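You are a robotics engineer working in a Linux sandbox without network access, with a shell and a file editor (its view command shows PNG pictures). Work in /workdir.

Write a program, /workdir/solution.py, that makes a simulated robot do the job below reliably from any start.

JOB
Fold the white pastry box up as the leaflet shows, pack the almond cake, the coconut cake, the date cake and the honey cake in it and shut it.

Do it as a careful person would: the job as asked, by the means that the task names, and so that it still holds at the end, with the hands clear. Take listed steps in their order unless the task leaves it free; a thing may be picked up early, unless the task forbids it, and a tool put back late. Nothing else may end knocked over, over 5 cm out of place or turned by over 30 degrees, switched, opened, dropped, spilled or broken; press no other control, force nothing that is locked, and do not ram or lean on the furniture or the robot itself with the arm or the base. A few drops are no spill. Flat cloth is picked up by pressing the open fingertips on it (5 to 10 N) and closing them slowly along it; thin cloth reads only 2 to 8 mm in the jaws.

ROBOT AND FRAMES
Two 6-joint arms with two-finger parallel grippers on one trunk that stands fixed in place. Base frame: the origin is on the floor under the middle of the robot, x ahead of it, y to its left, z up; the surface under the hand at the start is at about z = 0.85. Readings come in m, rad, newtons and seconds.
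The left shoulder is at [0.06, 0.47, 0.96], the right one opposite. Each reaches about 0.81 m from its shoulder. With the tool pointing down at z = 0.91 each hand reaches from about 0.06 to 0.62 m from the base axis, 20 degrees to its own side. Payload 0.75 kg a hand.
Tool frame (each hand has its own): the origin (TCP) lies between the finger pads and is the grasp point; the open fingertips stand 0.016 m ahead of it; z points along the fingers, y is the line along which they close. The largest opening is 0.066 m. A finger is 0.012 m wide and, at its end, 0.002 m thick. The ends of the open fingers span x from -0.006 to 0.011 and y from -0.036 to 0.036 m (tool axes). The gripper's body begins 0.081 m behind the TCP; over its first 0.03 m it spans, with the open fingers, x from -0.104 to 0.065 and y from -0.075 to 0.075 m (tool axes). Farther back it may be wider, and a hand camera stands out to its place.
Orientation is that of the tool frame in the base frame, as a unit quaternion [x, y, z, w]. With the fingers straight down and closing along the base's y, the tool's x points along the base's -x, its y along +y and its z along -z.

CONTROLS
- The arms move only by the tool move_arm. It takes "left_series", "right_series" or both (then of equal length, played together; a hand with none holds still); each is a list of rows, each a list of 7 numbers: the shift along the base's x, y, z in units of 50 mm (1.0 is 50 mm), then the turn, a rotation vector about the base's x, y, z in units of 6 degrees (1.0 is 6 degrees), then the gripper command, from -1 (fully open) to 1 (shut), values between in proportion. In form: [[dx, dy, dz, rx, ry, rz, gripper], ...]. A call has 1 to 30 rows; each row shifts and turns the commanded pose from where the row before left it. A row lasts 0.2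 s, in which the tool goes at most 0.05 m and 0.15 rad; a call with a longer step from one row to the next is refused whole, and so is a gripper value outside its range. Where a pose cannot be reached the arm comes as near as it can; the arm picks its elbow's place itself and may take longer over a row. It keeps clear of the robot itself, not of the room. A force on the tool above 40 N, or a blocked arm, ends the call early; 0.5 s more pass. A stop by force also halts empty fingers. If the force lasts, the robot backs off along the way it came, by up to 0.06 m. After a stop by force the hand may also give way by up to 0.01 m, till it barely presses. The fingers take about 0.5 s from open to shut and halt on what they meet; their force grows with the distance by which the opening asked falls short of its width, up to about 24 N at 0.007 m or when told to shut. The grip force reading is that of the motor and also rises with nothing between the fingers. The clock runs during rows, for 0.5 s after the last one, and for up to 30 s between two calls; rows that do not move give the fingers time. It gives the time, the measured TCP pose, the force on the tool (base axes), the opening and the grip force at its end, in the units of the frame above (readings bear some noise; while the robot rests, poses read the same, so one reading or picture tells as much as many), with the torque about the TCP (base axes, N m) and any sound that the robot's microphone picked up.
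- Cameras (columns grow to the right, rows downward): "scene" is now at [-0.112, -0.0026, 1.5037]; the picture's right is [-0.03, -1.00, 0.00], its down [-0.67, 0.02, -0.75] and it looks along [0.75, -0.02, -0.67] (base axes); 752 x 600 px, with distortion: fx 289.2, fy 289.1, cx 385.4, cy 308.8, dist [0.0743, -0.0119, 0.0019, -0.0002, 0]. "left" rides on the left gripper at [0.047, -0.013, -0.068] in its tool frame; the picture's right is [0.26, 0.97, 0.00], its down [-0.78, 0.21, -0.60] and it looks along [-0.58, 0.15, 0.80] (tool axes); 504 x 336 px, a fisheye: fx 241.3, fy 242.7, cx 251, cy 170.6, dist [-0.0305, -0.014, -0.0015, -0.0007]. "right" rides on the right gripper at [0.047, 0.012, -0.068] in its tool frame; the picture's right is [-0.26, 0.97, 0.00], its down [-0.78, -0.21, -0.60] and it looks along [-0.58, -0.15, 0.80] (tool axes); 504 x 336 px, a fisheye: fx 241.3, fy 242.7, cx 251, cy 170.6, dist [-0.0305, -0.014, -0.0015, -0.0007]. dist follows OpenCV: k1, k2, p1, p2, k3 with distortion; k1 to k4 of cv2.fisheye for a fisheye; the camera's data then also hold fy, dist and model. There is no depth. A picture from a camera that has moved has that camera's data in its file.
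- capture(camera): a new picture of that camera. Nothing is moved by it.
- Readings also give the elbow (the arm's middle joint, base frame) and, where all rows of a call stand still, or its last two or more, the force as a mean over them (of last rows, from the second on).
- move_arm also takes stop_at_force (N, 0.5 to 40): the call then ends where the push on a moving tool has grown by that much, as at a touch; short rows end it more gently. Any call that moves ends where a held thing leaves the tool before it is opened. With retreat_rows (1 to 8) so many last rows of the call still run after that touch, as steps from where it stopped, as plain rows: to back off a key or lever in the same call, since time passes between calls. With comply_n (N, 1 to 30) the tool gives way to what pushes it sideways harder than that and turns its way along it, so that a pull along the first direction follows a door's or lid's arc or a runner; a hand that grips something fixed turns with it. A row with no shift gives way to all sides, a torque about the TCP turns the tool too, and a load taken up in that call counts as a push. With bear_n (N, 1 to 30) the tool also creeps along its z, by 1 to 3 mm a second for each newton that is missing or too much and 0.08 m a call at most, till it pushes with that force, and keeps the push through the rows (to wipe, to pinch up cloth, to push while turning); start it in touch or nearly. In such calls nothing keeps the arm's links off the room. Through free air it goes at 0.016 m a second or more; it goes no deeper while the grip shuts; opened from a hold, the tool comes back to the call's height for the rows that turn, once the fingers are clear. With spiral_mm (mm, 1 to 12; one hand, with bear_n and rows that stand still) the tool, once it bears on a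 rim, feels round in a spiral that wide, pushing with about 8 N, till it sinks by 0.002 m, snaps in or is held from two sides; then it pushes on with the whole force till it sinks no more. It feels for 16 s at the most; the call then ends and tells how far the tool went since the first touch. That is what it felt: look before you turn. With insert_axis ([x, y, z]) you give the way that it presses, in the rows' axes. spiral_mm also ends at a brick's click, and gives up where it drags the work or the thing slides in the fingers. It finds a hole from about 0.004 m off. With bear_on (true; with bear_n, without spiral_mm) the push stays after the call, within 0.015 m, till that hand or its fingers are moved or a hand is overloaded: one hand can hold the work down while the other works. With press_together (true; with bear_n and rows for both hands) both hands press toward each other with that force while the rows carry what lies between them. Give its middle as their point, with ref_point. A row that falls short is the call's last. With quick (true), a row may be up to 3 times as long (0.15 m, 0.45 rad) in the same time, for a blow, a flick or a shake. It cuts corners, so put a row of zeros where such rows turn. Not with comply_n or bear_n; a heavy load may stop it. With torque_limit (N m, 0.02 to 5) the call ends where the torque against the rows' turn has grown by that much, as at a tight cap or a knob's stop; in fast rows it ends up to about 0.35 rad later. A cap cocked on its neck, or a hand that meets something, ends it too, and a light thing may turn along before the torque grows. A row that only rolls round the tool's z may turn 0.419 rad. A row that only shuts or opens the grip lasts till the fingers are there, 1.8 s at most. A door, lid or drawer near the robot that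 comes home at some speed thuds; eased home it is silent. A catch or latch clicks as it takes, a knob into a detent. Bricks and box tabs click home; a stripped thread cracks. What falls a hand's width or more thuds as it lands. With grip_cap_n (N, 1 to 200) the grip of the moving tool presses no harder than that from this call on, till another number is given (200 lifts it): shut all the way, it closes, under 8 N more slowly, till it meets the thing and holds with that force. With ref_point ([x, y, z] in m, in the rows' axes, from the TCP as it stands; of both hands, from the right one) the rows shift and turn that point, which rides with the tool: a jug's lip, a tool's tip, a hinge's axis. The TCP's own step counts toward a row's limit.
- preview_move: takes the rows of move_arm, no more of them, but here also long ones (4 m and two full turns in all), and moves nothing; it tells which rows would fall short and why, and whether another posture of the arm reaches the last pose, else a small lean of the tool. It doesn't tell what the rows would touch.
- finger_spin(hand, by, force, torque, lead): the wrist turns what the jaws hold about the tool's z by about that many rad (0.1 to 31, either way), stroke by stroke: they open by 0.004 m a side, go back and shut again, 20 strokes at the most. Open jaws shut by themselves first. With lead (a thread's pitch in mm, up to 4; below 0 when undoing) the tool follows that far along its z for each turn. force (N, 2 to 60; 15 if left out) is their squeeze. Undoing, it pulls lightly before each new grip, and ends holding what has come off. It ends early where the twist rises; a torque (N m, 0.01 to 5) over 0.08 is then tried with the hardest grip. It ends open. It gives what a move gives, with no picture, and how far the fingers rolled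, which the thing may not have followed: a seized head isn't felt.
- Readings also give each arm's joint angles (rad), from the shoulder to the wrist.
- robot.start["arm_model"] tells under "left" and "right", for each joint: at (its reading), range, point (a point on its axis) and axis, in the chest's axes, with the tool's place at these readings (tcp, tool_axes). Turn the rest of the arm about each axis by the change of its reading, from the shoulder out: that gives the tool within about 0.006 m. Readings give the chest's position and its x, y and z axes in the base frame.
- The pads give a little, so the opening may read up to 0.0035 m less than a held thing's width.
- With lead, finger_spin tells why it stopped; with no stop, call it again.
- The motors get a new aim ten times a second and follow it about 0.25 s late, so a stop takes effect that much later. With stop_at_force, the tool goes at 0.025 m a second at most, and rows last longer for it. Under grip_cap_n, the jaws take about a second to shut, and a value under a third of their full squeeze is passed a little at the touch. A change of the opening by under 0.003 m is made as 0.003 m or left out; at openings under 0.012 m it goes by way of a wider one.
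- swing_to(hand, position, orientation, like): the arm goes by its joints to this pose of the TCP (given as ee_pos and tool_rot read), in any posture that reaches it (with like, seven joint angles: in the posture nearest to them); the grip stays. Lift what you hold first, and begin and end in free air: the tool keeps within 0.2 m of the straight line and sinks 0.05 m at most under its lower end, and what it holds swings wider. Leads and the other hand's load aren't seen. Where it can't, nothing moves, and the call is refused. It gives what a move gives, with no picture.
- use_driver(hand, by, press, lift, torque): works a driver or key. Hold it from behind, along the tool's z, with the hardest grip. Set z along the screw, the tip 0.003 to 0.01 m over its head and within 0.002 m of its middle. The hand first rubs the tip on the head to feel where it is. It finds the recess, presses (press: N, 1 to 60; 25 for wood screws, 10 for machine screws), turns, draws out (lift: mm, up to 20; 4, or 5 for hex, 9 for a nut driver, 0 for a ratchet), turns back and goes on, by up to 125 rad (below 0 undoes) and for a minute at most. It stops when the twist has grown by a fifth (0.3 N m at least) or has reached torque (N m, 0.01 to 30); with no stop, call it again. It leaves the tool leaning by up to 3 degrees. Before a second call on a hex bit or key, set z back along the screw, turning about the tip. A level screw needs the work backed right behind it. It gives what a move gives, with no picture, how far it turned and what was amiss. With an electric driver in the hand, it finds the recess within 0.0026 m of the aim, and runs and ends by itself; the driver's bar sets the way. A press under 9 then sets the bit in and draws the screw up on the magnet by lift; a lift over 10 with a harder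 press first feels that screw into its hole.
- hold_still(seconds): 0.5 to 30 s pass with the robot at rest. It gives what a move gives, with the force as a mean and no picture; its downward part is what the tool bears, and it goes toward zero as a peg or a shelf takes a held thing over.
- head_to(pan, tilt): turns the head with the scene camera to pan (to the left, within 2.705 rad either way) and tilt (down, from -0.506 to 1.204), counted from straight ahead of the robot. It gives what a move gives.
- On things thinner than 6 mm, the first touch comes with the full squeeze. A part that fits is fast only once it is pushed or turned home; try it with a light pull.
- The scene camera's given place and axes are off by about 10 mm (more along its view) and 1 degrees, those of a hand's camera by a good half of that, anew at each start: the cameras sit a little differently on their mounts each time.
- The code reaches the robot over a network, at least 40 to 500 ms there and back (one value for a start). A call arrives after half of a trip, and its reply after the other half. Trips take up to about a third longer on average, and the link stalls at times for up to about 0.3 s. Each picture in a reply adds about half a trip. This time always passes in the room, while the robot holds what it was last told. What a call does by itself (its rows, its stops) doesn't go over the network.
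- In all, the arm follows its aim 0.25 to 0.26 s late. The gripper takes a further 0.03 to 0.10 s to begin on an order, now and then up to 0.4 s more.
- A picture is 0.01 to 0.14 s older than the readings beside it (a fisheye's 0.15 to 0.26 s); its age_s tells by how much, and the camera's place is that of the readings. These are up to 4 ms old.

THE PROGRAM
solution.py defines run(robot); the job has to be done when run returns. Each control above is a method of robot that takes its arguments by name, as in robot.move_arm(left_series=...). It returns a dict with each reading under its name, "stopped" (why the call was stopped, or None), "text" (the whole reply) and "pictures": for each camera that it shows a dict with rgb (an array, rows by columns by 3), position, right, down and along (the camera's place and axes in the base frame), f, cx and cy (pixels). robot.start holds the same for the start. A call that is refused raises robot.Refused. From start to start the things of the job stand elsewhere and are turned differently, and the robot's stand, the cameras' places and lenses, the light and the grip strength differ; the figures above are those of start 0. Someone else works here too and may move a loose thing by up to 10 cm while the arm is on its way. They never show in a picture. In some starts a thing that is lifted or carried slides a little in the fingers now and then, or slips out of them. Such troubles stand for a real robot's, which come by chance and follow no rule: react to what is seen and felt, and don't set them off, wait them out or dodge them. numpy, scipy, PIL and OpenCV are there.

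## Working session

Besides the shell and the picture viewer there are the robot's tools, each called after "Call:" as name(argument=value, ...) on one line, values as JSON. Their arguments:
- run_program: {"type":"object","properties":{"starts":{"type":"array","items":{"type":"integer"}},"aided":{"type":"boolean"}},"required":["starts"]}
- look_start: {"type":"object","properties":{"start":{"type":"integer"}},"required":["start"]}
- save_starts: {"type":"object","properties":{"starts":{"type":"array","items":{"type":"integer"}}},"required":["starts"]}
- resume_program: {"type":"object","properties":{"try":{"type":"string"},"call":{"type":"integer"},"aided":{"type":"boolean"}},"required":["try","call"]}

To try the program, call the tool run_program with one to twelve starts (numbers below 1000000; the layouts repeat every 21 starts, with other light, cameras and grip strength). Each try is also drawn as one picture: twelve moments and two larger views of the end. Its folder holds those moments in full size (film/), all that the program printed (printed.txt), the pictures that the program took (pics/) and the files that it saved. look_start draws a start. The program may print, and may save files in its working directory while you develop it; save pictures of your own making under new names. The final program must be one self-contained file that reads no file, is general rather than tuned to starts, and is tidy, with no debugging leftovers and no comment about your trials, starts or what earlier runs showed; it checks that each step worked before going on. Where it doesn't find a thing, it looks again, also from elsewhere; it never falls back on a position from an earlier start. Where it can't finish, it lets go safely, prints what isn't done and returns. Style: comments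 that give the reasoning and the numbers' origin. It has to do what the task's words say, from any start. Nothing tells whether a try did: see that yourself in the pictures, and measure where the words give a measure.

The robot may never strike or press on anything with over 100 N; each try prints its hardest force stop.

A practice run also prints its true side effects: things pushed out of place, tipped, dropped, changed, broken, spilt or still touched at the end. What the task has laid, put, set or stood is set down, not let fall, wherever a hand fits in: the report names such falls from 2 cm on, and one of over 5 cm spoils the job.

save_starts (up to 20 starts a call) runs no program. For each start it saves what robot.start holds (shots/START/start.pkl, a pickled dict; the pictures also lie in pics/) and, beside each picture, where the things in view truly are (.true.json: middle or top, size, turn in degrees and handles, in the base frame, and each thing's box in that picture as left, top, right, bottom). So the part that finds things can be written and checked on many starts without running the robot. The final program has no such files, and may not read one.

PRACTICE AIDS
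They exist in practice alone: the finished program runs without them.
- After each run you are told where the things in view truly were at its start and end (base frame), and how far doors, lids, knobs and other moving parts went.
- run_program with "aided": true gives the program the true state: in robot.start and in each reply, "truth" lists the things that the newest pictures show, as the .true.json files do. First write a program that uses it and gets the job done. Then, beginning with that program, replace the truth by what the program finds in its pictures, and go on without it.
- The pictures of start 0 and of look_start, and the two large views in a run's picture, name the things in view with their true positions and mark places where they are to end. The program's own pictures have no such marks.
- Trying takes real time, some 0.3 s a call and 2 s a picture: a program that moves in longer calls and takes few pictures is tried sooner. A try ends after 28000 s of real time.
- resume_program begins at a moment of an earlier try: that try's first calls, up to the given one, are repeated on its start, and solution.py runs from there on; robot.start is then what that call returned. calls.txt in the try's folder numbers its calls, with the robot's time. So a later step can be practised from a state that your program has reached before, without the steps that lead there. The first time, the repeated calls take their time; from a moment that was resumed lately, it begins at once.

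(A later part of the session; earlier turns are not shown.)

```bash
cd /workdir; for k in 0 21 42 63; do echo "== $k"; cat runs/013_start$k/out.txt; done
```

```text
== 0
[5 t=10] dragged box 376,132,-95  
[6 t=13] dragged box 369,121,-95  
[7 t=16] dragged box 368,120,-94  
[10 t=18] see right  match 0.85 est 368.1,119.9,-94.1  box 368,120,-94  
[12 t=22] hold tip 22.6,-0.4,0.3 off 2.6,-0.4,-3.7 F 8,-1,23 op 0.0 gf 18.8 box 368,120,-94  
[14 t=25] in tip -110.4,-1.9,5.6 off 2.3,-1.9,-0.2 F -15,-5,5 op 42.7 gf 5.4 box 368,120,-94  
[15 t=27] flick 18 tip -109.3,-1.9,14.9 off 1.2,-1.9,-5.0 F -12,2,-6 op 42.7 gf 5.2 box 368,120,-94 ls=12 
[16 t=30] flick 36 tip -82.1,-12.7,30.0 off 21.9,-12.7,-2.5 F -1,-1,-4 op 40.3 gf 0.1 box 367,120,-94  
[17 t=31] back box 367,120,-94  
[19 t=35] in tip -109.9,-4.3,5.2 off 2.8,-4.3,-0.6 F -19,-7,5 op 43.7 gf 7.4 box 367,119,-94  
[20 t=38] flick 18 tip -109.2,-4.3,13.6 off 1.2,-4.3,-6.2 F -14,1,-5 op 43.1 gf 6.4 box 368,119,-94 ls=11 
[21 t=40] flick 36 tip -106.2,-4.1,23.9 off -2.2,-4.1,-8.7 F -14,-0,-3 op 43.1 gf 5.6 box 367,119,-94 ls=25 
[22 t=42] back box 367,119,-94 ls=6 
[24 t=46] arc 45 tip -93.6,0.2,36.2 off 0.6,0.2,-0.7 F -1,-1,-4 op 40.3 gf 0.0 box 367,119,-94 ls=8 
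[26 t=48] see right  match 0.85 est 366.0,116.0,-94.0  box 366,116,-94 ls=8 
[29 t=53] hold tip -11.1,-2.7,2.2 off -1.1,-2.7,-1.3 F -2,4,27 op 0.0 gf 19.0 box 366,116,-94 ls=8 
[31 t=57] in tip 111.9,-2.8,4.0 off -0.7,-2.8,-1.8 F 20,-4,4 op 43.1 gf 6.2 box 366,116,-94 ls=8 
[32 t=59] flick 18 tip 110.7,-3.1,13.7 off 0.3,-3.1,-6.1 F 15,-0,-2 op 43.1 gf 6.5 box 366,116,-94 ls=8 rs=13 
[33 t=62] flick 36 tip 109.2,-3.0,17.2 off 5.2,-3.0,-15.4 F 23,-7,-1 op 43.7 gf 7.2 box 366,116,-94 ls=8 rs=18 
[34 t=63] back box 366,117,-94 ls=8 rs=3 
[36 t=67] in tip 110.7,-3.5,3.8 off -2.0,-3.5,-2.0 F 23,-4,3 op 43.7 gf 7.3 box 366,117,-94 ls=8 rs=3 
[37 t=69] flick 18 tip 110.1,-3.8,11.0 off -0.3,-3.8,-8.9 F 17,-2,-3 op 43.4 gf 6.7 box 366,117,-94 ls=8 rs=12 
[38 t=72] flick 36 tip 107.8,-3.9,18.9 off 3.9,-3.9,-13.7 F 22,-5,-1 op 43.1 gf 5.6 box 366,117,-94 ls=8 rs=23 
[39 t=73] back box 366,117,-94 ls=8 rs=6 
[41 t=79] arc 105 tip 60.3,1.0,47.1 off -1.0,1.0,1.4 F 7,-3,0 op 40.3 gf 0.1 box 367,118,-93 ls=8 rs=6 
[43 t=80] see left  match 0.82 est 363.9,120.1,-93.0  box 364,120,-93 ls=8 rs=6 
[44 t=80] see right  match 0.84 est 363.9,120.1,-93.0  box 364,120,-93 ls=8 rs=6 
[45 t=80] end box 364,120,-93 ls=8 rs=6 
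== 21
[5 t=9] dragged box 358,102,-94  
[8 t=11] see right  match 0.84 est 358.1,102.0,-94.0  box 358,102,-94  
[10 t=14] hold tip 22.6,-2.7,1.6 off 2.6,-2.7,-2.4 F -2,5,26 op 0.0 gf 20.4 box 358,102,-94  
[12 t=17] in tip -110.6,-1.6,4.4 off 1.7,-1.6,0.6 F -17,-7,7 op 42.5 gf 5.9 box 358,102,-94  
[13 t=19] flick 18 tip -110.2,-2.0,12.8 off -0.1,-2.0,-5.1 F -11,4,-6 op 42.5 gf 5.0 box 358,102,-94 ls=11 
[14 t=22] flick 36 tip -106.9,-2.0,23.3 off -3.2,-2.0,-7.4 F -11,2,-5 op 42.2 gf 4.5 box 358,102,-94 ls=26 
[15 t=23] back box 358,102,-94 ls=6 
[17 t=27] arc 45 tip -104.6,2.0,32.5 off -10.4,2.0,-4.5 F -6,-1,-6 op 41.5 gf 3.0 box 358,102,-94 ls=34 
[18 t=28] released box 358,102,-94 ls=20 
[19 t=30] arc 70 tip -91.3,3.6,41.9 off -9.5,3.6,-2.9 F -7,-3,-3 op 41.2 gf 2.5 box 358,102,-94 ls=56 
[20 t=32] released box 358,102,-94 ls=26 
[21 t=35] arc 90 tip -78.0,1.6,44.9 off -7.9,1.6,-2.0 F -8,-8,1 op 41.2 gf 2.0 box 358,102,-94 ls=77 
[22 t=37] released box 358,102,-94 ls=38 
[23 t=39] arc 105 tip -67.3,1.8,45.4 off -6.0,1.8,-0.4 F -7,-7,1 op 40.8 gf 1.8 box 358,102,-94 ls=96 
[24 t=41] released box 358,102,-94 ls=48 
[25 t=44] arc 115 tip -62.0,4.6,43.9 off -6.3,4.6,0.2 F -7,-6,1 op 40.8 gf 1.3 box 358,102,-94 ls=106 
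[26 t=46] released box 358,102,-94 ls=55 
[27 t=48] arc 125 tip -55.4,4.6,41.7 off -4.8,4.6,0.9 F -7,-5,2 op 40.8 gf 1.4 box 358,102,-94 ls=118 
[28 t=50] released box 358,102,-94 ls=68 
[29 t=52] arc 135 tip -50.7,4.9,38.3 off -4.6,4.9,1.4 F -7,-5,2 op 40.8 gf 0.7 box 358,102,-94 ls=129 
[30 t=54] released box 358,102,-94 ls=77 
[31 t=56] arc 145 tip -47.0,3.6,35.1 off -4.7,3.6,2.8 F -9,-7,7 op 40.8 gf 0.1 box 358,102,-94 lbe=-6 lfe=-6 ls=138 
[32 t=58] released box 358,102,-94 ls=86 
[35 t=62] see right  match 0.84 est 356.0,98.0,-93.9  box 356,98,-94 ls=73 
[38 t=66] hold tip -11.7,-2.1,2.8 off -1.7,-2.1,-0.7 F -5,0,24 op 0.0 gf 20.5 box 356,98,-94 ls=73 
[40 t=70] in tip 110.4,-3.1,2.4 off -1.9,-3.1,-1.5 F 22,-5,2 op 43.3 gf 7.1 box 356,98,-94 ls=73 
[41 t=72] flick 18 tip 110.3,-3.2,7.5 off 0.3,-3.2,-10.4 F 14,-2,-4 op 42.5 gf 5.5 box 356,98,-94 ls=73 rs=7 
[42 t=74] flick 36 tip 107.1,-3.3,19.1 off 3.5,-3.3,-11.5 F 20,-5,-1 op 42.5 gf 6.4 box 356,98,-94 ls=73 rs=23 
[43 t=75] back box 356,98,-94 ls=73 rs=5 
[45 t=79] in tip 109.6,-3.4,2.5 off -2.7,-3.4,-1.4 F 23,-4,2 op 43.3 gf 7.6 box 356,98,-94 ls=73 rs=5 
[46 t=81] flick 18 tip 108.0,-3.3,11.2 off -2.1,-3.3,-6.8 F 18,-3,-2 op 43.0 gf 6.8 box 356,99,-94 ls=73 rs=17 
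[47 t=83] flick 36 tip 104.7,-3.2,19.9 off 1.1,-3.2,-10.8 F 20,-5,-0 op 42.5 gf 5.9 box 356,99,-94 ls=73 rs=29 
[48 t=84] back box 356,99,-94 ls=73 rs=10 
[50 t=90] arc 105 tip 65.0,3.0,44.0 off 3.7,3.0,-1.7 F 11,-5,-0 op 41.2 gf 2.3 box 356,99,-94 ls=73 rs=102 
[51 t=92] released box 356,99,-94 ls=73 rs=51 
[52 t=94] arc 115 tip 58.9,3.5,43.9 off 3.1,3.5,0.2 F 10,-4,1 op 40.8 gf 1.4 box 356,99,-94 ls=73 rs=112 
[53 t=96] released box 356,99,-94 ls=73 rs=57 
[54 t=98] arc 125 tip 52.9,3.8,41.2 off 2.3,3.8,0.4 F 10,-5,1 op 40.8 gf 1.5 box 356,99,-94 ls=73 rs=124 
[55 t=100] released box 356,98,-94 ls=73 rs=68 
[56 t=102] arc 135 tip 47.9,3.0,37.7 off 1.9,3.0,0.8 F 11,-5,1 op 41.2 gf 1.7 box 356,98,-94 ls=73 rs=134 
[57 t=104] released box 356,98,-94 ls=73 rs=76 
[58 t=107] arc 145 tip 45.2,3.9,36.3 off 2.9,3.9,3.9 F 15,-6,5 op 41.2 gf 2.4 box 356,98,-94 ls=73 rbe=-8 rfe=-8 rs=139 
[59 t=108] released box 356,98,-94 ls=73 rs=87 
[62 t=111] see left  match 0.66 est 353.0,100.0,-93.9  box 353,100,-94 ls=73 rs=75 
[63 t=111] see right  match 0.80 est 353.0,100.0,-93.9  box 353,100,-94 ls=73 rs=75 
[64 t=111] end box 353,100,-94 ls=73 rs=75 
== 42
[5 t=9] dragged box 356,95,-93  
[8 t=12] see right  match 0.86 est 356.0,94.9,-93.0  box 356,95,-93  
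[10 t=15] hold tip 23.2,-1.8,-0.0 off 3.2,-1.8,-4.0 F 0,3,26 op 0.0 gf 25.4 box 356,95,-93  
[12 t=19] in tip -111.6,-1.8,7.5 off 1.6,-1.8,-0.1 F -14,-6,5 op 41.7 gf 4.7 box 356,95,-93  
[13 t=21] flick 18 tip -110.9,-2.0,16.0 off 0.1,-2.0,-5.8 F -10,2,-6 op 41.7 gf 4.6 box 356,95,-93 ls=11 
[14 t=23] flick 36 tip -90.6,-12.1,31.5 off 13.9,-12.1,-2.9 F -1,-0,-4 op 40.4 gf 0.0 box 355,94,-93  
[15 t=25] back box 355,94,-93  
[17 t=28] in tip -111.2,-2.8,7.7 off 2.0,-2.8,0.0 F -17,-6,7 op 42.0 gf 5.3 box 355,94,-93  
[18 t=31] flick 18 tip -110.1,-3.2,17.1 off 0.9,-3.2,-4.6 F -12,2,-5 op 42.0 gf 5.1 box 355,94,-93 ls=12 
[19 t=33] flick 36 tip -86.5,-14.7,31.4 off 18.0,-14.7,-3.0 F -1,-0,-3 op 40.4 gf 0.0 box 355,94,-93  
[20 t=34] back box 355,94,-93  
== 63
[5 t=11] dragged box 359,101,-93  
[8 t=13] see right  match 0.87 est 359.0,101.0,-92.8  box 359,101,-93  
[10 t=18] hold tip 20.7,-2.2,0.7 off 0.7,-2.2,-3.3 F -0,4,26 op 0.0 gf 21.9 box 359,101,-93  
[12 t=22] in tip -110.2,-2.1,6.4 off 2.5,-2.1,0.6 F -18,-4,5 op 43.0 gf 6.6 box 359,101,-93  
[13 t=25] flick 18 tip -109.2,-2.5,14.0 off 1.3,-2.5,-5.9 F -14,2,-6 op 42.6 gf 7.1 box 358,100,-93 ls=10 
[14 t=28] flick 36 tip -106.5,-2.6,23.0 off -2.5,-2.6,-9.5 F -14,2,-4 op 42.6 gf 6.2 box 358,100,-92 ls=23 
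[15 t=30] back box 358,100,-92 ls=5 
[17 t=34] in tip -108.3,-3.3,6.4 off 4.4,-3.3,0.6 F -19,-4,4 op 43.0 gf 7.2 box 358,100,-92 ls=5 
[18 t=36] flick 18 tip -106.5,-3.6,16.7 off 3.9,-3.6,-3.2 F -15,3,-3 op 42.6 gf 6.4 box 358,100,-92 ls=19 
[19 t=39] flick 36 tip -101.8,-3.8,26.7 off 2.1,-3.8,-5.9 F -13,3,-1 op 42.3 gf 5.2 box 358,100,-92 ls=34 
[20 t=41] back box 358,99,-92 ls=12 
[22 t=45] arc 45 tip -100.7,1.0,31.6 off -6.5,1.0,-5.3 F -3,0,-8 op 41.1 gf 2.1 box 358,100,-92 ls=36 
[23 t=47] released box 358,100,-92 ls=23 
[24 t=50] arc 70 tip -90.5,1.6,39.6 off -8.8,1.6,-5.2 F -6,-2,-4 op 41.1 gf 2.1 box 358,100,-92 ls=53 
[25 t=52] released box 358,100,-92 ls=26 
[26 t=55] arc 90 tip -77.4,1.2,45.0 off -7.3,1.2,-1.8 F -8,-7,0 op 41.1 gf 2.0 box 358,100,-92 ls=76 
[27 t=57] released box 358,100,-92 ls=37 
[28 t=60] arc 105 tip -68.1,2.3,45.4 off -6.8,2.3,-0.3 F -8,-6,2 op 40.8 gf 1.6 box 358,100,-92 ls=93 
[29 t=62] released box 358,100,-92 ls=47 
[30 t=65] arc 115 tip -61.8,3.7,44.0 off -6.1,3.7,0.3 F -7,-6,1 op 40.8 gf 0.5 box 358,100,-92 ls=103 
[31 t=68] released box 358,100,-92 ls=55 
[32 t=70] arc 125 tip -56.5,5.2,41.2 off -5.9,5.2,0.4 F -7,-5,2 op 40.8 gf 1.0 box 358,100,-92 ls=114 
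[33 t=72] released box 358,100,-92 ls=65 
[34 t=75] arc 135 tip -51.9,3.8,38.7 off -5.8,3.8,1.7 F -7,-5,3 op 40.5 gf 0.6 box 358,100,-92 ls=124 
[35 t=78] released box 358,100,-92 ls=73 
[36 t=80] arc 145 tip -46.6,3.5,35.5 off -4.3,3.5,3.1 F -7,-6,5 op 40.5 gf 0.3 box 358,100,-92 lbe=-2 lfe=-2 ls=136 
[37 t=83] released box 358,100,-92 ls=84 
[40 t=87] see right  match 0.87 est 356.0,96.0,-92.1  box 356,96,-92 ls=73 
[43 t=93] hold tip -9.9,-4.2,2.7 off 0.1,-4.2,-0.8 F -3,2,28 op 0.0 gf 22.2 box 356,96,-92 ls=73 
[45 t=98] in tip 110.3,-4.4,4.1 off -2.4,-4.4,-1.7 F 24,-4,4 op 43.7 gf 8.6 box 356,96,-92 ls=73 
[46 t=100] flick 18 tip 109.9,-4.6,10.2 off -0.5,-4.6,-9.6 F 19,-1,-3 op 43.3 gf 7.8 box 356,97,-92 ls=73 rs=8 
[47 t=103] flick 36 tip 107.9,-4.3,18.4 off 3.9,-4.3,-14.1 F 22,-5,-0 op 43.0 gf 7.9 box 356,97,-92 ls=73 rs=19 
[48 t=105] back box 356,97,-92 ls=73 rs=4 
[50 t=109] in tip 109.0,-5.0,3.8 off -3.6,-5.0,-2.0 F 23,-2,5 op 43.3 gf 9.7 box 356,97,-92 ls=73 rs=4 
[51 t=112] flick 18 tip 108.7,-5.2,10.3 off -1.8,-5.2,-9.6 F 18,-0,-2 op 42.3 gf 7.4 box 356,97,-92 ls=73 rs=12 
[52 t=115] flick 36 tip 105.9,-4.7,19.2 off 1.9,-4.7,-13.4 F 21,-6,-0 op 41.7 gf 6.6 box 356,98,-92 ls=73 rs=25 
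[53 t=117] back box 356,98,-92 ls=73 rs=7 
[55 t=123] arc 105 tip 60.0,-0.0,47.0 off -1.3,-0.0,1.3 F 6,-4,0 op 39.7 gf 0.0 box 357,98,-92 ls=73 rs=8 
[57 t=125] see left  match 0.77 est 353.9,100.1,-91.9  box 354,100,-92 ls=73 rs=8 
[58 t=125] see right  match 0.83 est 353.9,100.0,-91.9  box 354,100,-92 ls=73 rs=8 
[59 t=125] end box 354,100,-92 ls=73 rs=8 
```

```bash
cd /workdir; ls; ls dev runs v; wc -l dev/*.py; cat dev/mk.sh
```

```text
__pycache__
dev
pics
runs
shots
solution.py
start0
v
dev:
cam.py
dbg.py
errfit.py
fake.py
fr.py
fr2.py
fr3.py
fr4.py
leaf.py
lib.py
mk.sh
p1_geom.py
p2_box.py
p3_belief.py
p4_motion.py
pics.py
rect.py
rect2.py
t1.py
t2.py
t3.py
t4.py
t5.py
t6.py
t7.py
t8.py
tips.py
x1.py
x2.py
x3.py
x4.py
x5.py
x6.py
x7.py
xh.py

runs:
003_start0
004_start0
005_start0
006_start0
007_start0
008_start0
008_start5
009_start0
009_start21
009_start42
009_start63
009_start84
010_start0
010_start21
010_start42
010_start63
010_start84
011_start0
011_start21
011_start42
011_start63
011_start84
012_start0
012_start21
012_start42
012_start63
012_start84
013_start0
013_start21
013_start42
013_start63

v:
a.png
b.png
leaf.png
m0.png
m12.png
m18.png
m6.png
top13.png
top3.png
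top4.png
top8.png
    33 dev/cam.py
    61 dev/dbg.py
    30 dev/errfit.py
    38 dev/fake.py
    23 dev/fr.py
    28 dev/fr2.py
    50 dev/fr3.py
    26 dev/fr4.py
    11 dev/leaf.py
    21 dev/lib.py
   171 dev/p1_geom.py
   245 dev/p2_box.py
   151 dev/p3_belief.py
   158 dev/p4_motion.py
    17 dev/pics.py
    13 dev/rect.py
    54 dev/rect2.py
    33 dev/t1.py
    14 dev/t2.py
    57 dev/t3.py
    18 dev/t4.py
    10 dev/t5.py
     9 dev/t6.py
    15 dev/t7.py
    16 dev/t8.py
    21 dev/tips.py
    77 dev/x1.py
    36 dev/x2.py
    93 dev/x3.py
    77 dev/x4.py
    80 dev/x5.py
    72 dev/x6.py
    27 dev/x7.py
    66 dev/xh.py
  1851 total
#!/bin/bash
cd /workdir; cat dev/p[0-4]_*.py dev/dbg.py "$@" > solution.py; python3 -m py_compile solution.py; date
```

```bash
cd /workdir; cat dev/p0*.py dev/p1_geom.py dev/p2_box.py
```

```text
import numpy as np
import cv2
from scipy.ndimage import gaussian_filter1d, map_coordinates
from scipy.spatial.transform import Rotation

DEG = np.pi / 180
X, Y, Z = np.eye(3)
HANDS = ("left", "right")
TABLE = 0.85


# ---------------------------------------------------------------- rigid motions

def unit(v):
    v = np.asarray(v, float)
    return v / np.linalg.norm(v, axis=-1, keepdims=True)


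def turn(rotvec):
    return cv2.Rodrigues(np.asarray(rotvec, float))[0]


def rotvec(R):
    return Rotation.from_matrix(R).as_rotvec()


def pose(R=np.eye(3), p=(0, 0, 0)):
    T = np.eye(4)
    T[:3, :3], T[:3, 3] = R, p
    return T


def inverse(T):
    return pose(T[:3, :3].T, -T[:3, :3].T @ T[:3, 3])


def apply(T, points):
    return np.asarray(points, float) @ T[:3, :3].T + T[:3, 3]


def about(point, axis, angle):
    R = turn(np.asarray(axis, float) * angle)
    return pose(R, point - R @ point)


def nudge(six):
    return pose(turn(six[3:6]), six[:3])


def blend(A, B, t):
    R = turn(t * rotvec(B[:3, :3] @ A[:3, :3].T)) @ A[:3, :3]
    return pose(R, (1 - t) * A[:3, 3] + t * B[:3, 3])


def wrap(a):
    return (a + np.pi) % (2 * np.pi) - np.pi


# ---------------------------------------------------------------- the arm's joints

# Measured over free moves, to 1 mm at the tool: each joint's lag from friction, and its sag for
# the level reach of upper arm (per m), forearm (per m) and hand (per unit of its axis).
FRICTION = np.array([0.33, 0.49, 0.47, 0.16, 0.12, 0.29]) * DEG
SAG = np.array([[0, 0, 0], [2.7, 2.1, 0.26], [0, 1.8, 0], [0, 0, 0.53], [0, 0, 0.42], [0, 0, 0]]) * DEG
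STIFFNESS = np.array([80, 400, 350, 80, 80, 15.0])    # N m per rad, roughly


class Chain:
    """The six joints of one arm, from robot.start["arm_model"] (its third entry is a dummy)."""

    def __init__(self, model, chest):
        real = [0, 1, 3, 4, 5, 6]
        self.at = np.array(model["at"])[real]
        self.range = np.array(model["range"])[real]
        self.point = np.array(model["point"])[real] + chest
        self.axis = unit(np.array(model["axis"])[real])
        axes = Rotation.from_matrix(np.array(model["tool_axes"]).T).as_matrix()
        self.tool = pose(axes, np.array(model["tcp"]) + chest)
        self.zero = self.links(np.zeros(6))

    def links(self, q):
        """The tool's pose, and a point on each joint's axis and that axis."""
        T, points, axes = np.eye(4), [], []
        for point, axis, angle in zip(self.point, self.axis, q - self.at):
            points.append(apply(T, point))
            axes.append(T[:3, :3] @ axis)
            T = T @ about(point, axis, angle)
        return T @ self.tool, np.array(points), np.array(axes)

    def forward(self, q):
        """The tool's pose, and its shift and turn for each joint's radian."""
        T, points, axes = self.links(q)
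        return T, np.vstack([np.cross(axes, T[:3, 3] - points).T, axes.T])

    def sag(self, q):
        """By how much each joint hangs behind its command under the arm's weight."""
        T, points, axes = self.links(q)
        levers = np.array([points[2] - points[1], points[4] - points[2], T[:3, 2]])
        return (SAG * np.cross(axes[:, None], levers)[..., 2]).sum(1)

    def solve(self, T, q):
        """Joint angles near q for the pose T, and the distance that is left (m)."""
        for _ in range(40):
            now, J = self.forward(q)
            miss = np.r_[T[:3, 3] - now[:3, 3], 0.2 * rotvec(T[:3, :3] @ now[:3, :3].T)]
            if np.linalg.norm(miss) < 2e-5:
                break
            J[3:] *= 0.2
            step = np.linalg.solve(J.T @ J + 1e-5 * np.eye(6), J.T @ miss)
            q = np.clip(q + step * min(1, 0.4 / np.abs(step).max()), *self.range.T)
        return q, np.linalg.norm(miss)

    def postures(self, T):
        """The joint angles for a pose with the wrist bent down and up; none beyond the arm's reach."""
        rest, points, axes = self.zero
        side, shoulder = axes[0, 2], points[1]
        R = T[:3, :3] @ rest[:3, :3].T
        x, y, z = T[:3, 3] - R @ (rest[:3, 3] - points[4]) - shoulder
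        upper, fore = points[2] - shoulder, points[4] - points[2]
        a, b, c = np.linalg.norm(upper), np.linalg.norm(fore), np.linalg.norm([x, y, z])
        if not 0.1 < c < a + b:
            return []
        rise = np.arctan2(np.hypot(x, y), z)
        lean = rise - np.arccos((a * a + c * c - b * b) / (2 * a * c)) - np.arctan2(upper[0], upper[2])
        pitch = rise + np.arccos((b * b + c * c - a * a) / (2 * b * c)) - np.arctan2(fore[0], fore[2])
        heading = np.arctan2(y, x)
        W = turn(-pitch * Y) @ turn(-heading * Z) @ R
        return [np.array([side * heading, lean, pitch - lean, side * np.arctan2(s * W[1, 2], s * W[0, 2]),
                          s * np.arccos(np.clip(W[2, 2], -1, 1)), side * np.arctan2(s * W[2, 1], -s * W[2, 0])])
                for s in (1, -1)]


# ---------------------------------------------------------------- cameras

def given_pose(pic):
    R = Rotation.from_matrix(np.array([pic["right"], pic["down"], pic["along"]]).T).as_matrix()
    return pose(R, pic["position"])


def project(pic, camera, points):
    """Pixels of base-frame points, for a camera that stands at the pose `camera`."""
    x, y, z = apply(inverse(camera), np.atleast_2d(points)).T
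    k = pic["dist"]
    if pic["model"] == "fisheye":
        r = np.hypot(x, y) + 1e-12
        a = np.minimum(np.arctan2(r, z), 1.6)
        scale = a * (1 + k[0] * a**2 + k[1] * a**4 + k[2] * a**6 + k[3] * a**8) / r
        x, y = x * scale, y * scale
    else:
        x, y = x / np.maximum(z, 1e-3), y / np.maximum(z, 1e-3)
        r2 = x * x + y * y
        capped = np.minimum(r2, 4.0)
        scale = 1 + k[0] * capped + k[1] * capped**2 + k[4] * capped**3
        x, y = (x * scale + 2 * k[2] * x * y + k[3] * (r2 + 2 * x * x),
                y * scale + k[2] * (r2 + 2 * y * y) + 2 * k[3] * x * y)
    return np.c_[pic["f"] * x + pic["cx"], pic["fy"] * y + pic["cy"]]


def rays(pic, camera, pixels):
    K = np.array([[pic["f"], 0, pic["cx"]], [0, pic["fy"], pic["cy"]], [0, 0, 1.0]])
    undo = cv2.fisheye.undistortPoints if pic["model"] == "fisheye" else cv2.undistortPoints
    flat = undo(np.asarray(pixels, float).reshape(-1, 1, 2), K, np.array(pic["dist"], float))[:, 0]
    return unit(np.c_[flat, np.ones(len(flat))] @ camera[:3, :3].T)


def plan_view(pic, camera, frame, us, vs, image=None):
    """The picture as it lies on the x-y plane of `frame`: columns at us, rows at vs."""
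    u, v = np.meshgrid(us, vs)
    px = project(pic, camera, apply(frame, np.c_[u.ravel(), v.ravel(), np.zeros(u.size)]))
    px = px.astype(np.float32).reshape(u.shape + (2,))
    return cv2.remap(pic["rgb"] if image is None else image, px[..., 0], px[..., 1], cv2.INTER_LINEAR)


# ---------------------------------------------------------------- the box
# Box frame: origin on the table under the middle of the floor panel, u to the right,
# v toward the lid, w up. All sizes were measured on the flat blank.

CARD = 0.0028                      # thickness; the creases lie in the middle of it
HALF_U, HALF_V = 0.0865, 0.0765    # floor panel, middle to crease
WALL = 0.0455                      # crease to rim
EAR_V = 0.0731                     # the ears' creases
LID_U, LID_V, TUCK_V = 0.0826, 0.1222, 0.265
ROLL_V = (-0.1214, -0.1283)        # the two creases of the front wall's top


def mirrored(half):
    return half + [(-u, v) for u, v in half[::-1]]


def build_panels():
    """name: (parent, a point on the crease, the axis that folds it up, convex outline)."""
    rim = HALF_U + WALL
    panels = {
        "floor": (None, (0, 0), X, mirrored([(HALF_U, -HALF_V), (HALF_U, HALF_V)])),
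        "front": ("floor", (0, -HALF_V), -X, mirrored([(HALF_U, ROLL_V[0]), (HALF_U, -HALF_V)])),
        "top": ("front", (0, ROLL_V[0]), -X, mirrored([(0.0835, ROLL_V[1]), (0.0835, ROLL_V[0])])),
        "inner": ("top", (0, ROLL_V[1]), -X, mirrored([(0.0815, -0.172), (0.0835, ROLL_V[1])])),
        "back": ("floor", (0, HALF_V), X, mirrored([(HALF_U, HALF_V), (HALF_U, LID_V)])),
        "lid": ("back", (0, LID_V), X, mirrored([(LID_U, LID_V), (LID_U, TUCK_V)])),
        "tuck": ("lid", (0, TUCK_V), X, mirrored([(0.0765, TUCK_V), (0.0655, 0.302)])),
    }
    halves = {
        "side": ("floor", (HALF_U, 0), -Y,
                 [(HALF_U, -EAR_V), (rim, -EAR_V), (rim, EAR_V), (HALF_U, EAR_V)]),
        "front ear": ("side", (0.11, -EAR_V), -X,
                      [(0.0895, -0.1324), (0.12, -0.1324), (0.1304, -0.112), (0.1304, -EAR_V),
                       (0.0895, -EAR_V)]),
        "back ear": ("side", (0.11, EAR_V), X,
                     [(0.0895, EAR_V), (0.1304, EAR_V), (0.1304, 0.105), (0.12, 0.1256),
                      (0.0895, 0.1256)]),
        "wing": ("lid", (LID_U, 0.19), -Y,
                 [(LID_U, 0.128), (0.093, 0.132), (0.103, 0.141), (0.112, 0.154), (0.12, 0.17),
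                  (0.12, 0.244), (LID_U, 0.2575)]),
    }
    for which, s in (("left", -1), ("right", 1)):
        for name, (parent, (u, v), axis, outline) in halves.items():
            parent = f"{which} side" if parent == "side" else parent
            panels[f"{which} {name}"] = (parent, (s * u, v), axis * (1, s, 1),
                                         [(s * a, b) for a, b in outline[::s]])
    return panels


PANELS = build_panels()
NAMES = list(PANELS)
FLAPS = NAMES[1:]
OUTLINES = [np.array(PANELS[name][3]) for name in NAMES]
CUT, CREASE = 0, 1


def panel_poses(angles):
    """For each panel, the map from its place in the flat blank (w = 0 mid-card) to the box frame."""
    poses = {"floor": pose(p=(0, 0, CARD / 2))}
    for name, angle in zip(FLAPS, angles):
        parent, point, axis, _ = PANELS[name]
        poses[name] = poses[parent] @ about(np.r_[point, 0.0], axis, angle)
    return poses


def depth_inside(outline, points):
    """How far flat points lie inside a counter-clockwise convex outline."""
    along = unit(np.roll(outline, -1, 0) - outline)
    inward = np.c_[-along[:, 1], along[:, 0]]
    return (points @ inward.T - (outline * inward).sum(1)).min(-1)


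def build_marks(step=0.005):
    """Points on the cut edges and creases: panel, kind, place, and the way out of the panel."""
    marks = []
    for k, name in enumerate(NAMES):
        lines = list(zip(OUTLINES[k], np.roll(OUTLINES[k], -1, 0)))
        if name == "floor":    # the two slots for the tabs, drawn clockwise as they are holes
            for u0, u1 in ((0.029, 0.066), (-0.066, -0.029)):
                slot = np.array([(u0, -0.0725), (u0, -0.068), (u1, -0.068), (u1, -0.0725)])
                lines += zip(slot, np.roll(slot, -1, 0))
        for a, b in lines:
            n = max(1, int(np.linalg.norm(b - a) / step))
            out = unit([b[1] - a[1], a[0] - b[0]])
            for point in a + np.outer((np.arange(n) + 0.5) / n, b - a):
                if name == "inner" and out[1] < -0.9 and 0.031 < abs(point[0]) < 0.064:
                    point = point + 0.003 * out    # the tabs
                beyond = [NAMES[j] for j, o in enumerate(OUTLINES)
                          if j != k and depth_inside(o, point + 0.001 * out) > 0]
                if not beyond:
                    marks.append((k, CUT, *point, *out))
                elif beyond[0] == PANELS[name][0]:
                    marks.append((k, CREASE, *point, *out))
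    marks = np.array(marks)
    zero = np.zeros(len(marks))
    return marks[:, 0].astype(int), marks[:, 1].astype(int), np.c_[marks[:, 2:4], zero], np.c_[marks[:, 4:6], zero]


MARK_PANEL, MARK_KIND, MARK_PLACE, MARK_OUT = build_marks()


def lineage(name):
    return [] if name == "floor" else [name] + lineage(PANELS[name][0])


CARRIES = np.array([[flap in lineage(name) for flap in FLAPS] for name in NAMES])


def hidden(poses, eye, points, own):
    """Which box-frame points have another panel between them and the eye."""
    covered = np.zeros(len(points), bool)
    for k, name in enumerate(NAMES):
        back = inverse(poses[name])
        e, p = apply(back, eye), apply(back, points)
        crossing = (e[2] * p[:, 2] < 0) & (np.abs(p[:, 2]) > 0.4 * CARD) & (own != k)
        if crossing.any():
            t = e[2] / (e[2] - p[crossing, 2])
            through = e[:2] + t[:, None] * (p[crossing, :2] - e[:2])
            covered[crossing] |= depth_inside(OUTLINES[k], through) > -0.001
    return covered


class Photo:
    """One picture, with what is needed to look for the box's edges in it."""

    def __init__(self, pic):
        self.pic = pic
        self.grey = pic["rgb"].astype(np.float32).mean(2)
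        # The robot is black and a fisheye's corners are too: no card is to be found there.
        dark = cv2.GaussianBlur(self.grey, (0, 0), 1.2) < 0.36 * np.percentile(self.grey, 92)
        dark = cv2.morphologyEx(dark.astype(np.uint8), cv2.MORPH_OPEN, np.ones((5, 5), np.uint8))
        dark[[0, -1]] = dark[:, [0, -1]] = 1
        self.blind = cv2.dilate(dark, np.ones((7, 7), np.uint8)).astype(np.float32)

    def sample(self, image, px):
        px = px.astype(np.float32)
        return cv2.remap(image, px[..., 0], px[..., 1], cv2.INTER_LINEAR, borderMode=cv2.BORDER_REPLICATE)

    def marks(self, camera, angles):
        """The marks in sight of a camera (box frame): indices, pixels, normals, and the pixels'
        motion along the normals for a small move of the box and for each flap's angle."""
        poses = panel_poses(angles)
        T = np.array([poses[name] for name in NAMES])[MARK_PANEL]
        eye, face = camera[:3, 3], T[:, :3, 2]
        points = np.einsum("nij,nj->ni", T[:, :3, :3], MARK_PLACE) + T[:, :3, 3]
        out = np.einsum("nij,nj->ni", T[:, :3, :3], MARK_OUT)
        facing = (unit(eye - points) * face).sum(1)
        points = points + np.sign(facing)[:, None] * face * CARD / 2
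        px = project(self.pic, camera, points)
        keep = (self.sample(self.blind, px[None])[0] < 0.5) & (np.abs(facing) > 0.12)
        keep &= (points - eye) @ camera[:3, 2] > 0.01
        keep[keep] = ~hidden(poses, eye, points[keep], MARK_PANEL[keep])
        index = np.flatnonzero(keep)
        points, px, out, face = points[index], px[index], out[index], face[index]
        slope = np.stack([project(self.pic, camera, points + 1e-4 * e) - px for e in (X, Y, Z)], -1) / 1e-4
        along = unit(np.einsum("nij,nj->ni", slope, np.cross(face, out)))
        normal = np.c_[-along[:, 1], along[:, 0]]
        normal *= np.sign(np.einsum("ni,nij,nj->n", normal, slope, out))[:, None]
        g = np.einsum("ni,nij->nj", normal, slope)
        J = [g, np.cross(points, g)]
        for j, name in enumerate(FLAPS):
            parent, point, axis, _ = PANELS[name]
            swing = np.cross(poses[parent][:3, :3] @ axis, points - apply(poses[parent], np.r_[point, 0]))
            J.append(((swing * g).sum(1) * CARRIES[MARK_PANEL[index], j])[:, None])
        return index, px, normal, np.hstack(J)

    def candidates(self, index, px, normal, angles, reach):
        """For each mark the four best edges of its kind along its normal: offsets and merits."""
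        s = np.arange(-reach - 3, reach + 3.01, 0.5)
        line = px[:, None] + s[:, None] * normal[:, None]
        along = np.c_[normal[:, 1], -normal[:, 0]][:, None]
        profile = np.mean([self.sample(self.grey, line + k * along) for k in (-2, -1, 0, 1, 2)], 0)
        fall = -gaussian_filter1d(profile, 1.8, order=1, mode="nearest") * 5
        furrow = gaussian_filter1d(profile, 3.6, order=2, mode="nearest") * 45
        bent = np.abs(np.r_[0, angles][MARK_PANEL[index]]) > 15 * DEG
        crease = (MARK_KIND[index] == CREASE)[:, None]
        # A cut edge mostly falls from white card to a darker ground; a flat crease is a
        # dark furrow, a bent one a step either way.
        merit = np.where(crease, np.where(bent[:, None], 0.5 * np.abs(fall), furrow),
                         np.maximum(fall, -0.25 * fall))
        offset, strength = peaks(merit * (self.sample(self.blind, line) < 0.5), s)
        return offset, strength**2 / (strength**2 + 25)

    def fit(self, camera, angles, prior, rng):
        """Match the model to the picture. `prior` is the covariance of (box move, flap angles).
        Gives that change, the information about it, and the share of marks that found an edge."""
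        root = np.linalg.cholesky(prior + 1e-12 * np.eye(len(prior)))
        z, spread = np.zeros(len(prior)), 1.0
        for stage in range(5):
            y = root @ z
            index, px, normal, J = self.marks(inverse(nudge(y)) @ camera, angles + y[6:])
            if len(index) < 25:
                return None
            A = J @ root
            sigma = np.percentile(np.linalg.norm(A, axis=1), 85) * spread
            reach = int(np.clip(3 * sigma, 4, 45))
            offset, merit = self.candidates(index, px, normal, angles + y[6:], reach)
            step = np.zeros(len(z))
            if reach > 4:
                step = search(A, offset, merit, z, spread, sigma, reach, rng)
            for width in (2.0, 1.5, 1.0, 1.0):
                miss = offset - (A @ step)[:, None]
                match = merit * np.exp(-0.5 * (miss / width) ** 2)
                weight = match / (match.sum(1, keepdims=True) + 0.1)
                # Neighbouring marks err together, so each counts as good to 2 px only.
                w = weight.sum(1) / 2.0**2
                step = step + np.linalg.solve(A.T @ (w[:, None] * A) + np.eye(len(z)),
                                              A.T @ (weight * miss).sum(1) / 2.0**2 - z - step)
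            z = z + step
            spread *= 0.35
            if stage and reach <= 4:
                break
        return root @ z, J.T @ (w[:, None] * J), index, match.max(1)


def peaks(profiles, s):
    """Places and heights of the four highest peaks in each row, sampled at the offsets s."""
    inner = profiles[:, 1:-1]
    heights = np.where((inner > profiles[:, :-2]) & (inner >= profiles[:, 2:]), np.maximum(inner, 0), 0)
    heights[:, :4] = heights[:, -4:] = 0
    best = np.argsort(-heights, axis=1)[:, :4]
    rows = np.arange(len(profiles))[:, None]
    a, b, c = (profiles[rows, best + k] for k in range(3))
    places = s[best + 1] + 0.25 * (a - c) / np.minimum(a - 2 * b + c, -1e-6)
    return np.where(heights[rows, best] > 0, places, 0), heights[rows, best]


def search(A, offset, merit, z, spread, sigma, reach, rng):
    """Cross-entropy search for the step that lays most marks on edges, from blurred to sharp."""
    grid = np.arange(-reach - 1, reach + 1.01, 0.5)
    rows = np.arange(len(A)) * len(grid)
    mean, root = np.zeros(len(z)), spread * np.eye(len(z))
    for width in np.geomspace(max(0.45 * min(sigma, 15), 1.5), 1.3, 6):
        table = (merit[..., None] * np.exp(-0.5 * ((grid - offset[..., None]) / width) ** 2)).max(1)
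        table[:, [0, -1]] = 0
        steps = mean + rng.standard_normal((700, len(z))) @ root.T
        steps[0] = mean
        cells = np.clip(np.rint((steps @ A.T - grid[0]) * 2), 0, len(grid) - 1).astype(int)
        score = table.ravel()[cells + rows].sum(1) - 0.7 * ((z + steps) ** 2).sum(1)
        elite = steps[np.argsort(-score)[:40]]
        mean = elite.mean(0)
        root = np.linalg.cholesky(np.cov(elite.T) + 0.08 * root @ root.T)
    return meancat: 'dev/p0*.py': No such file or directory
```

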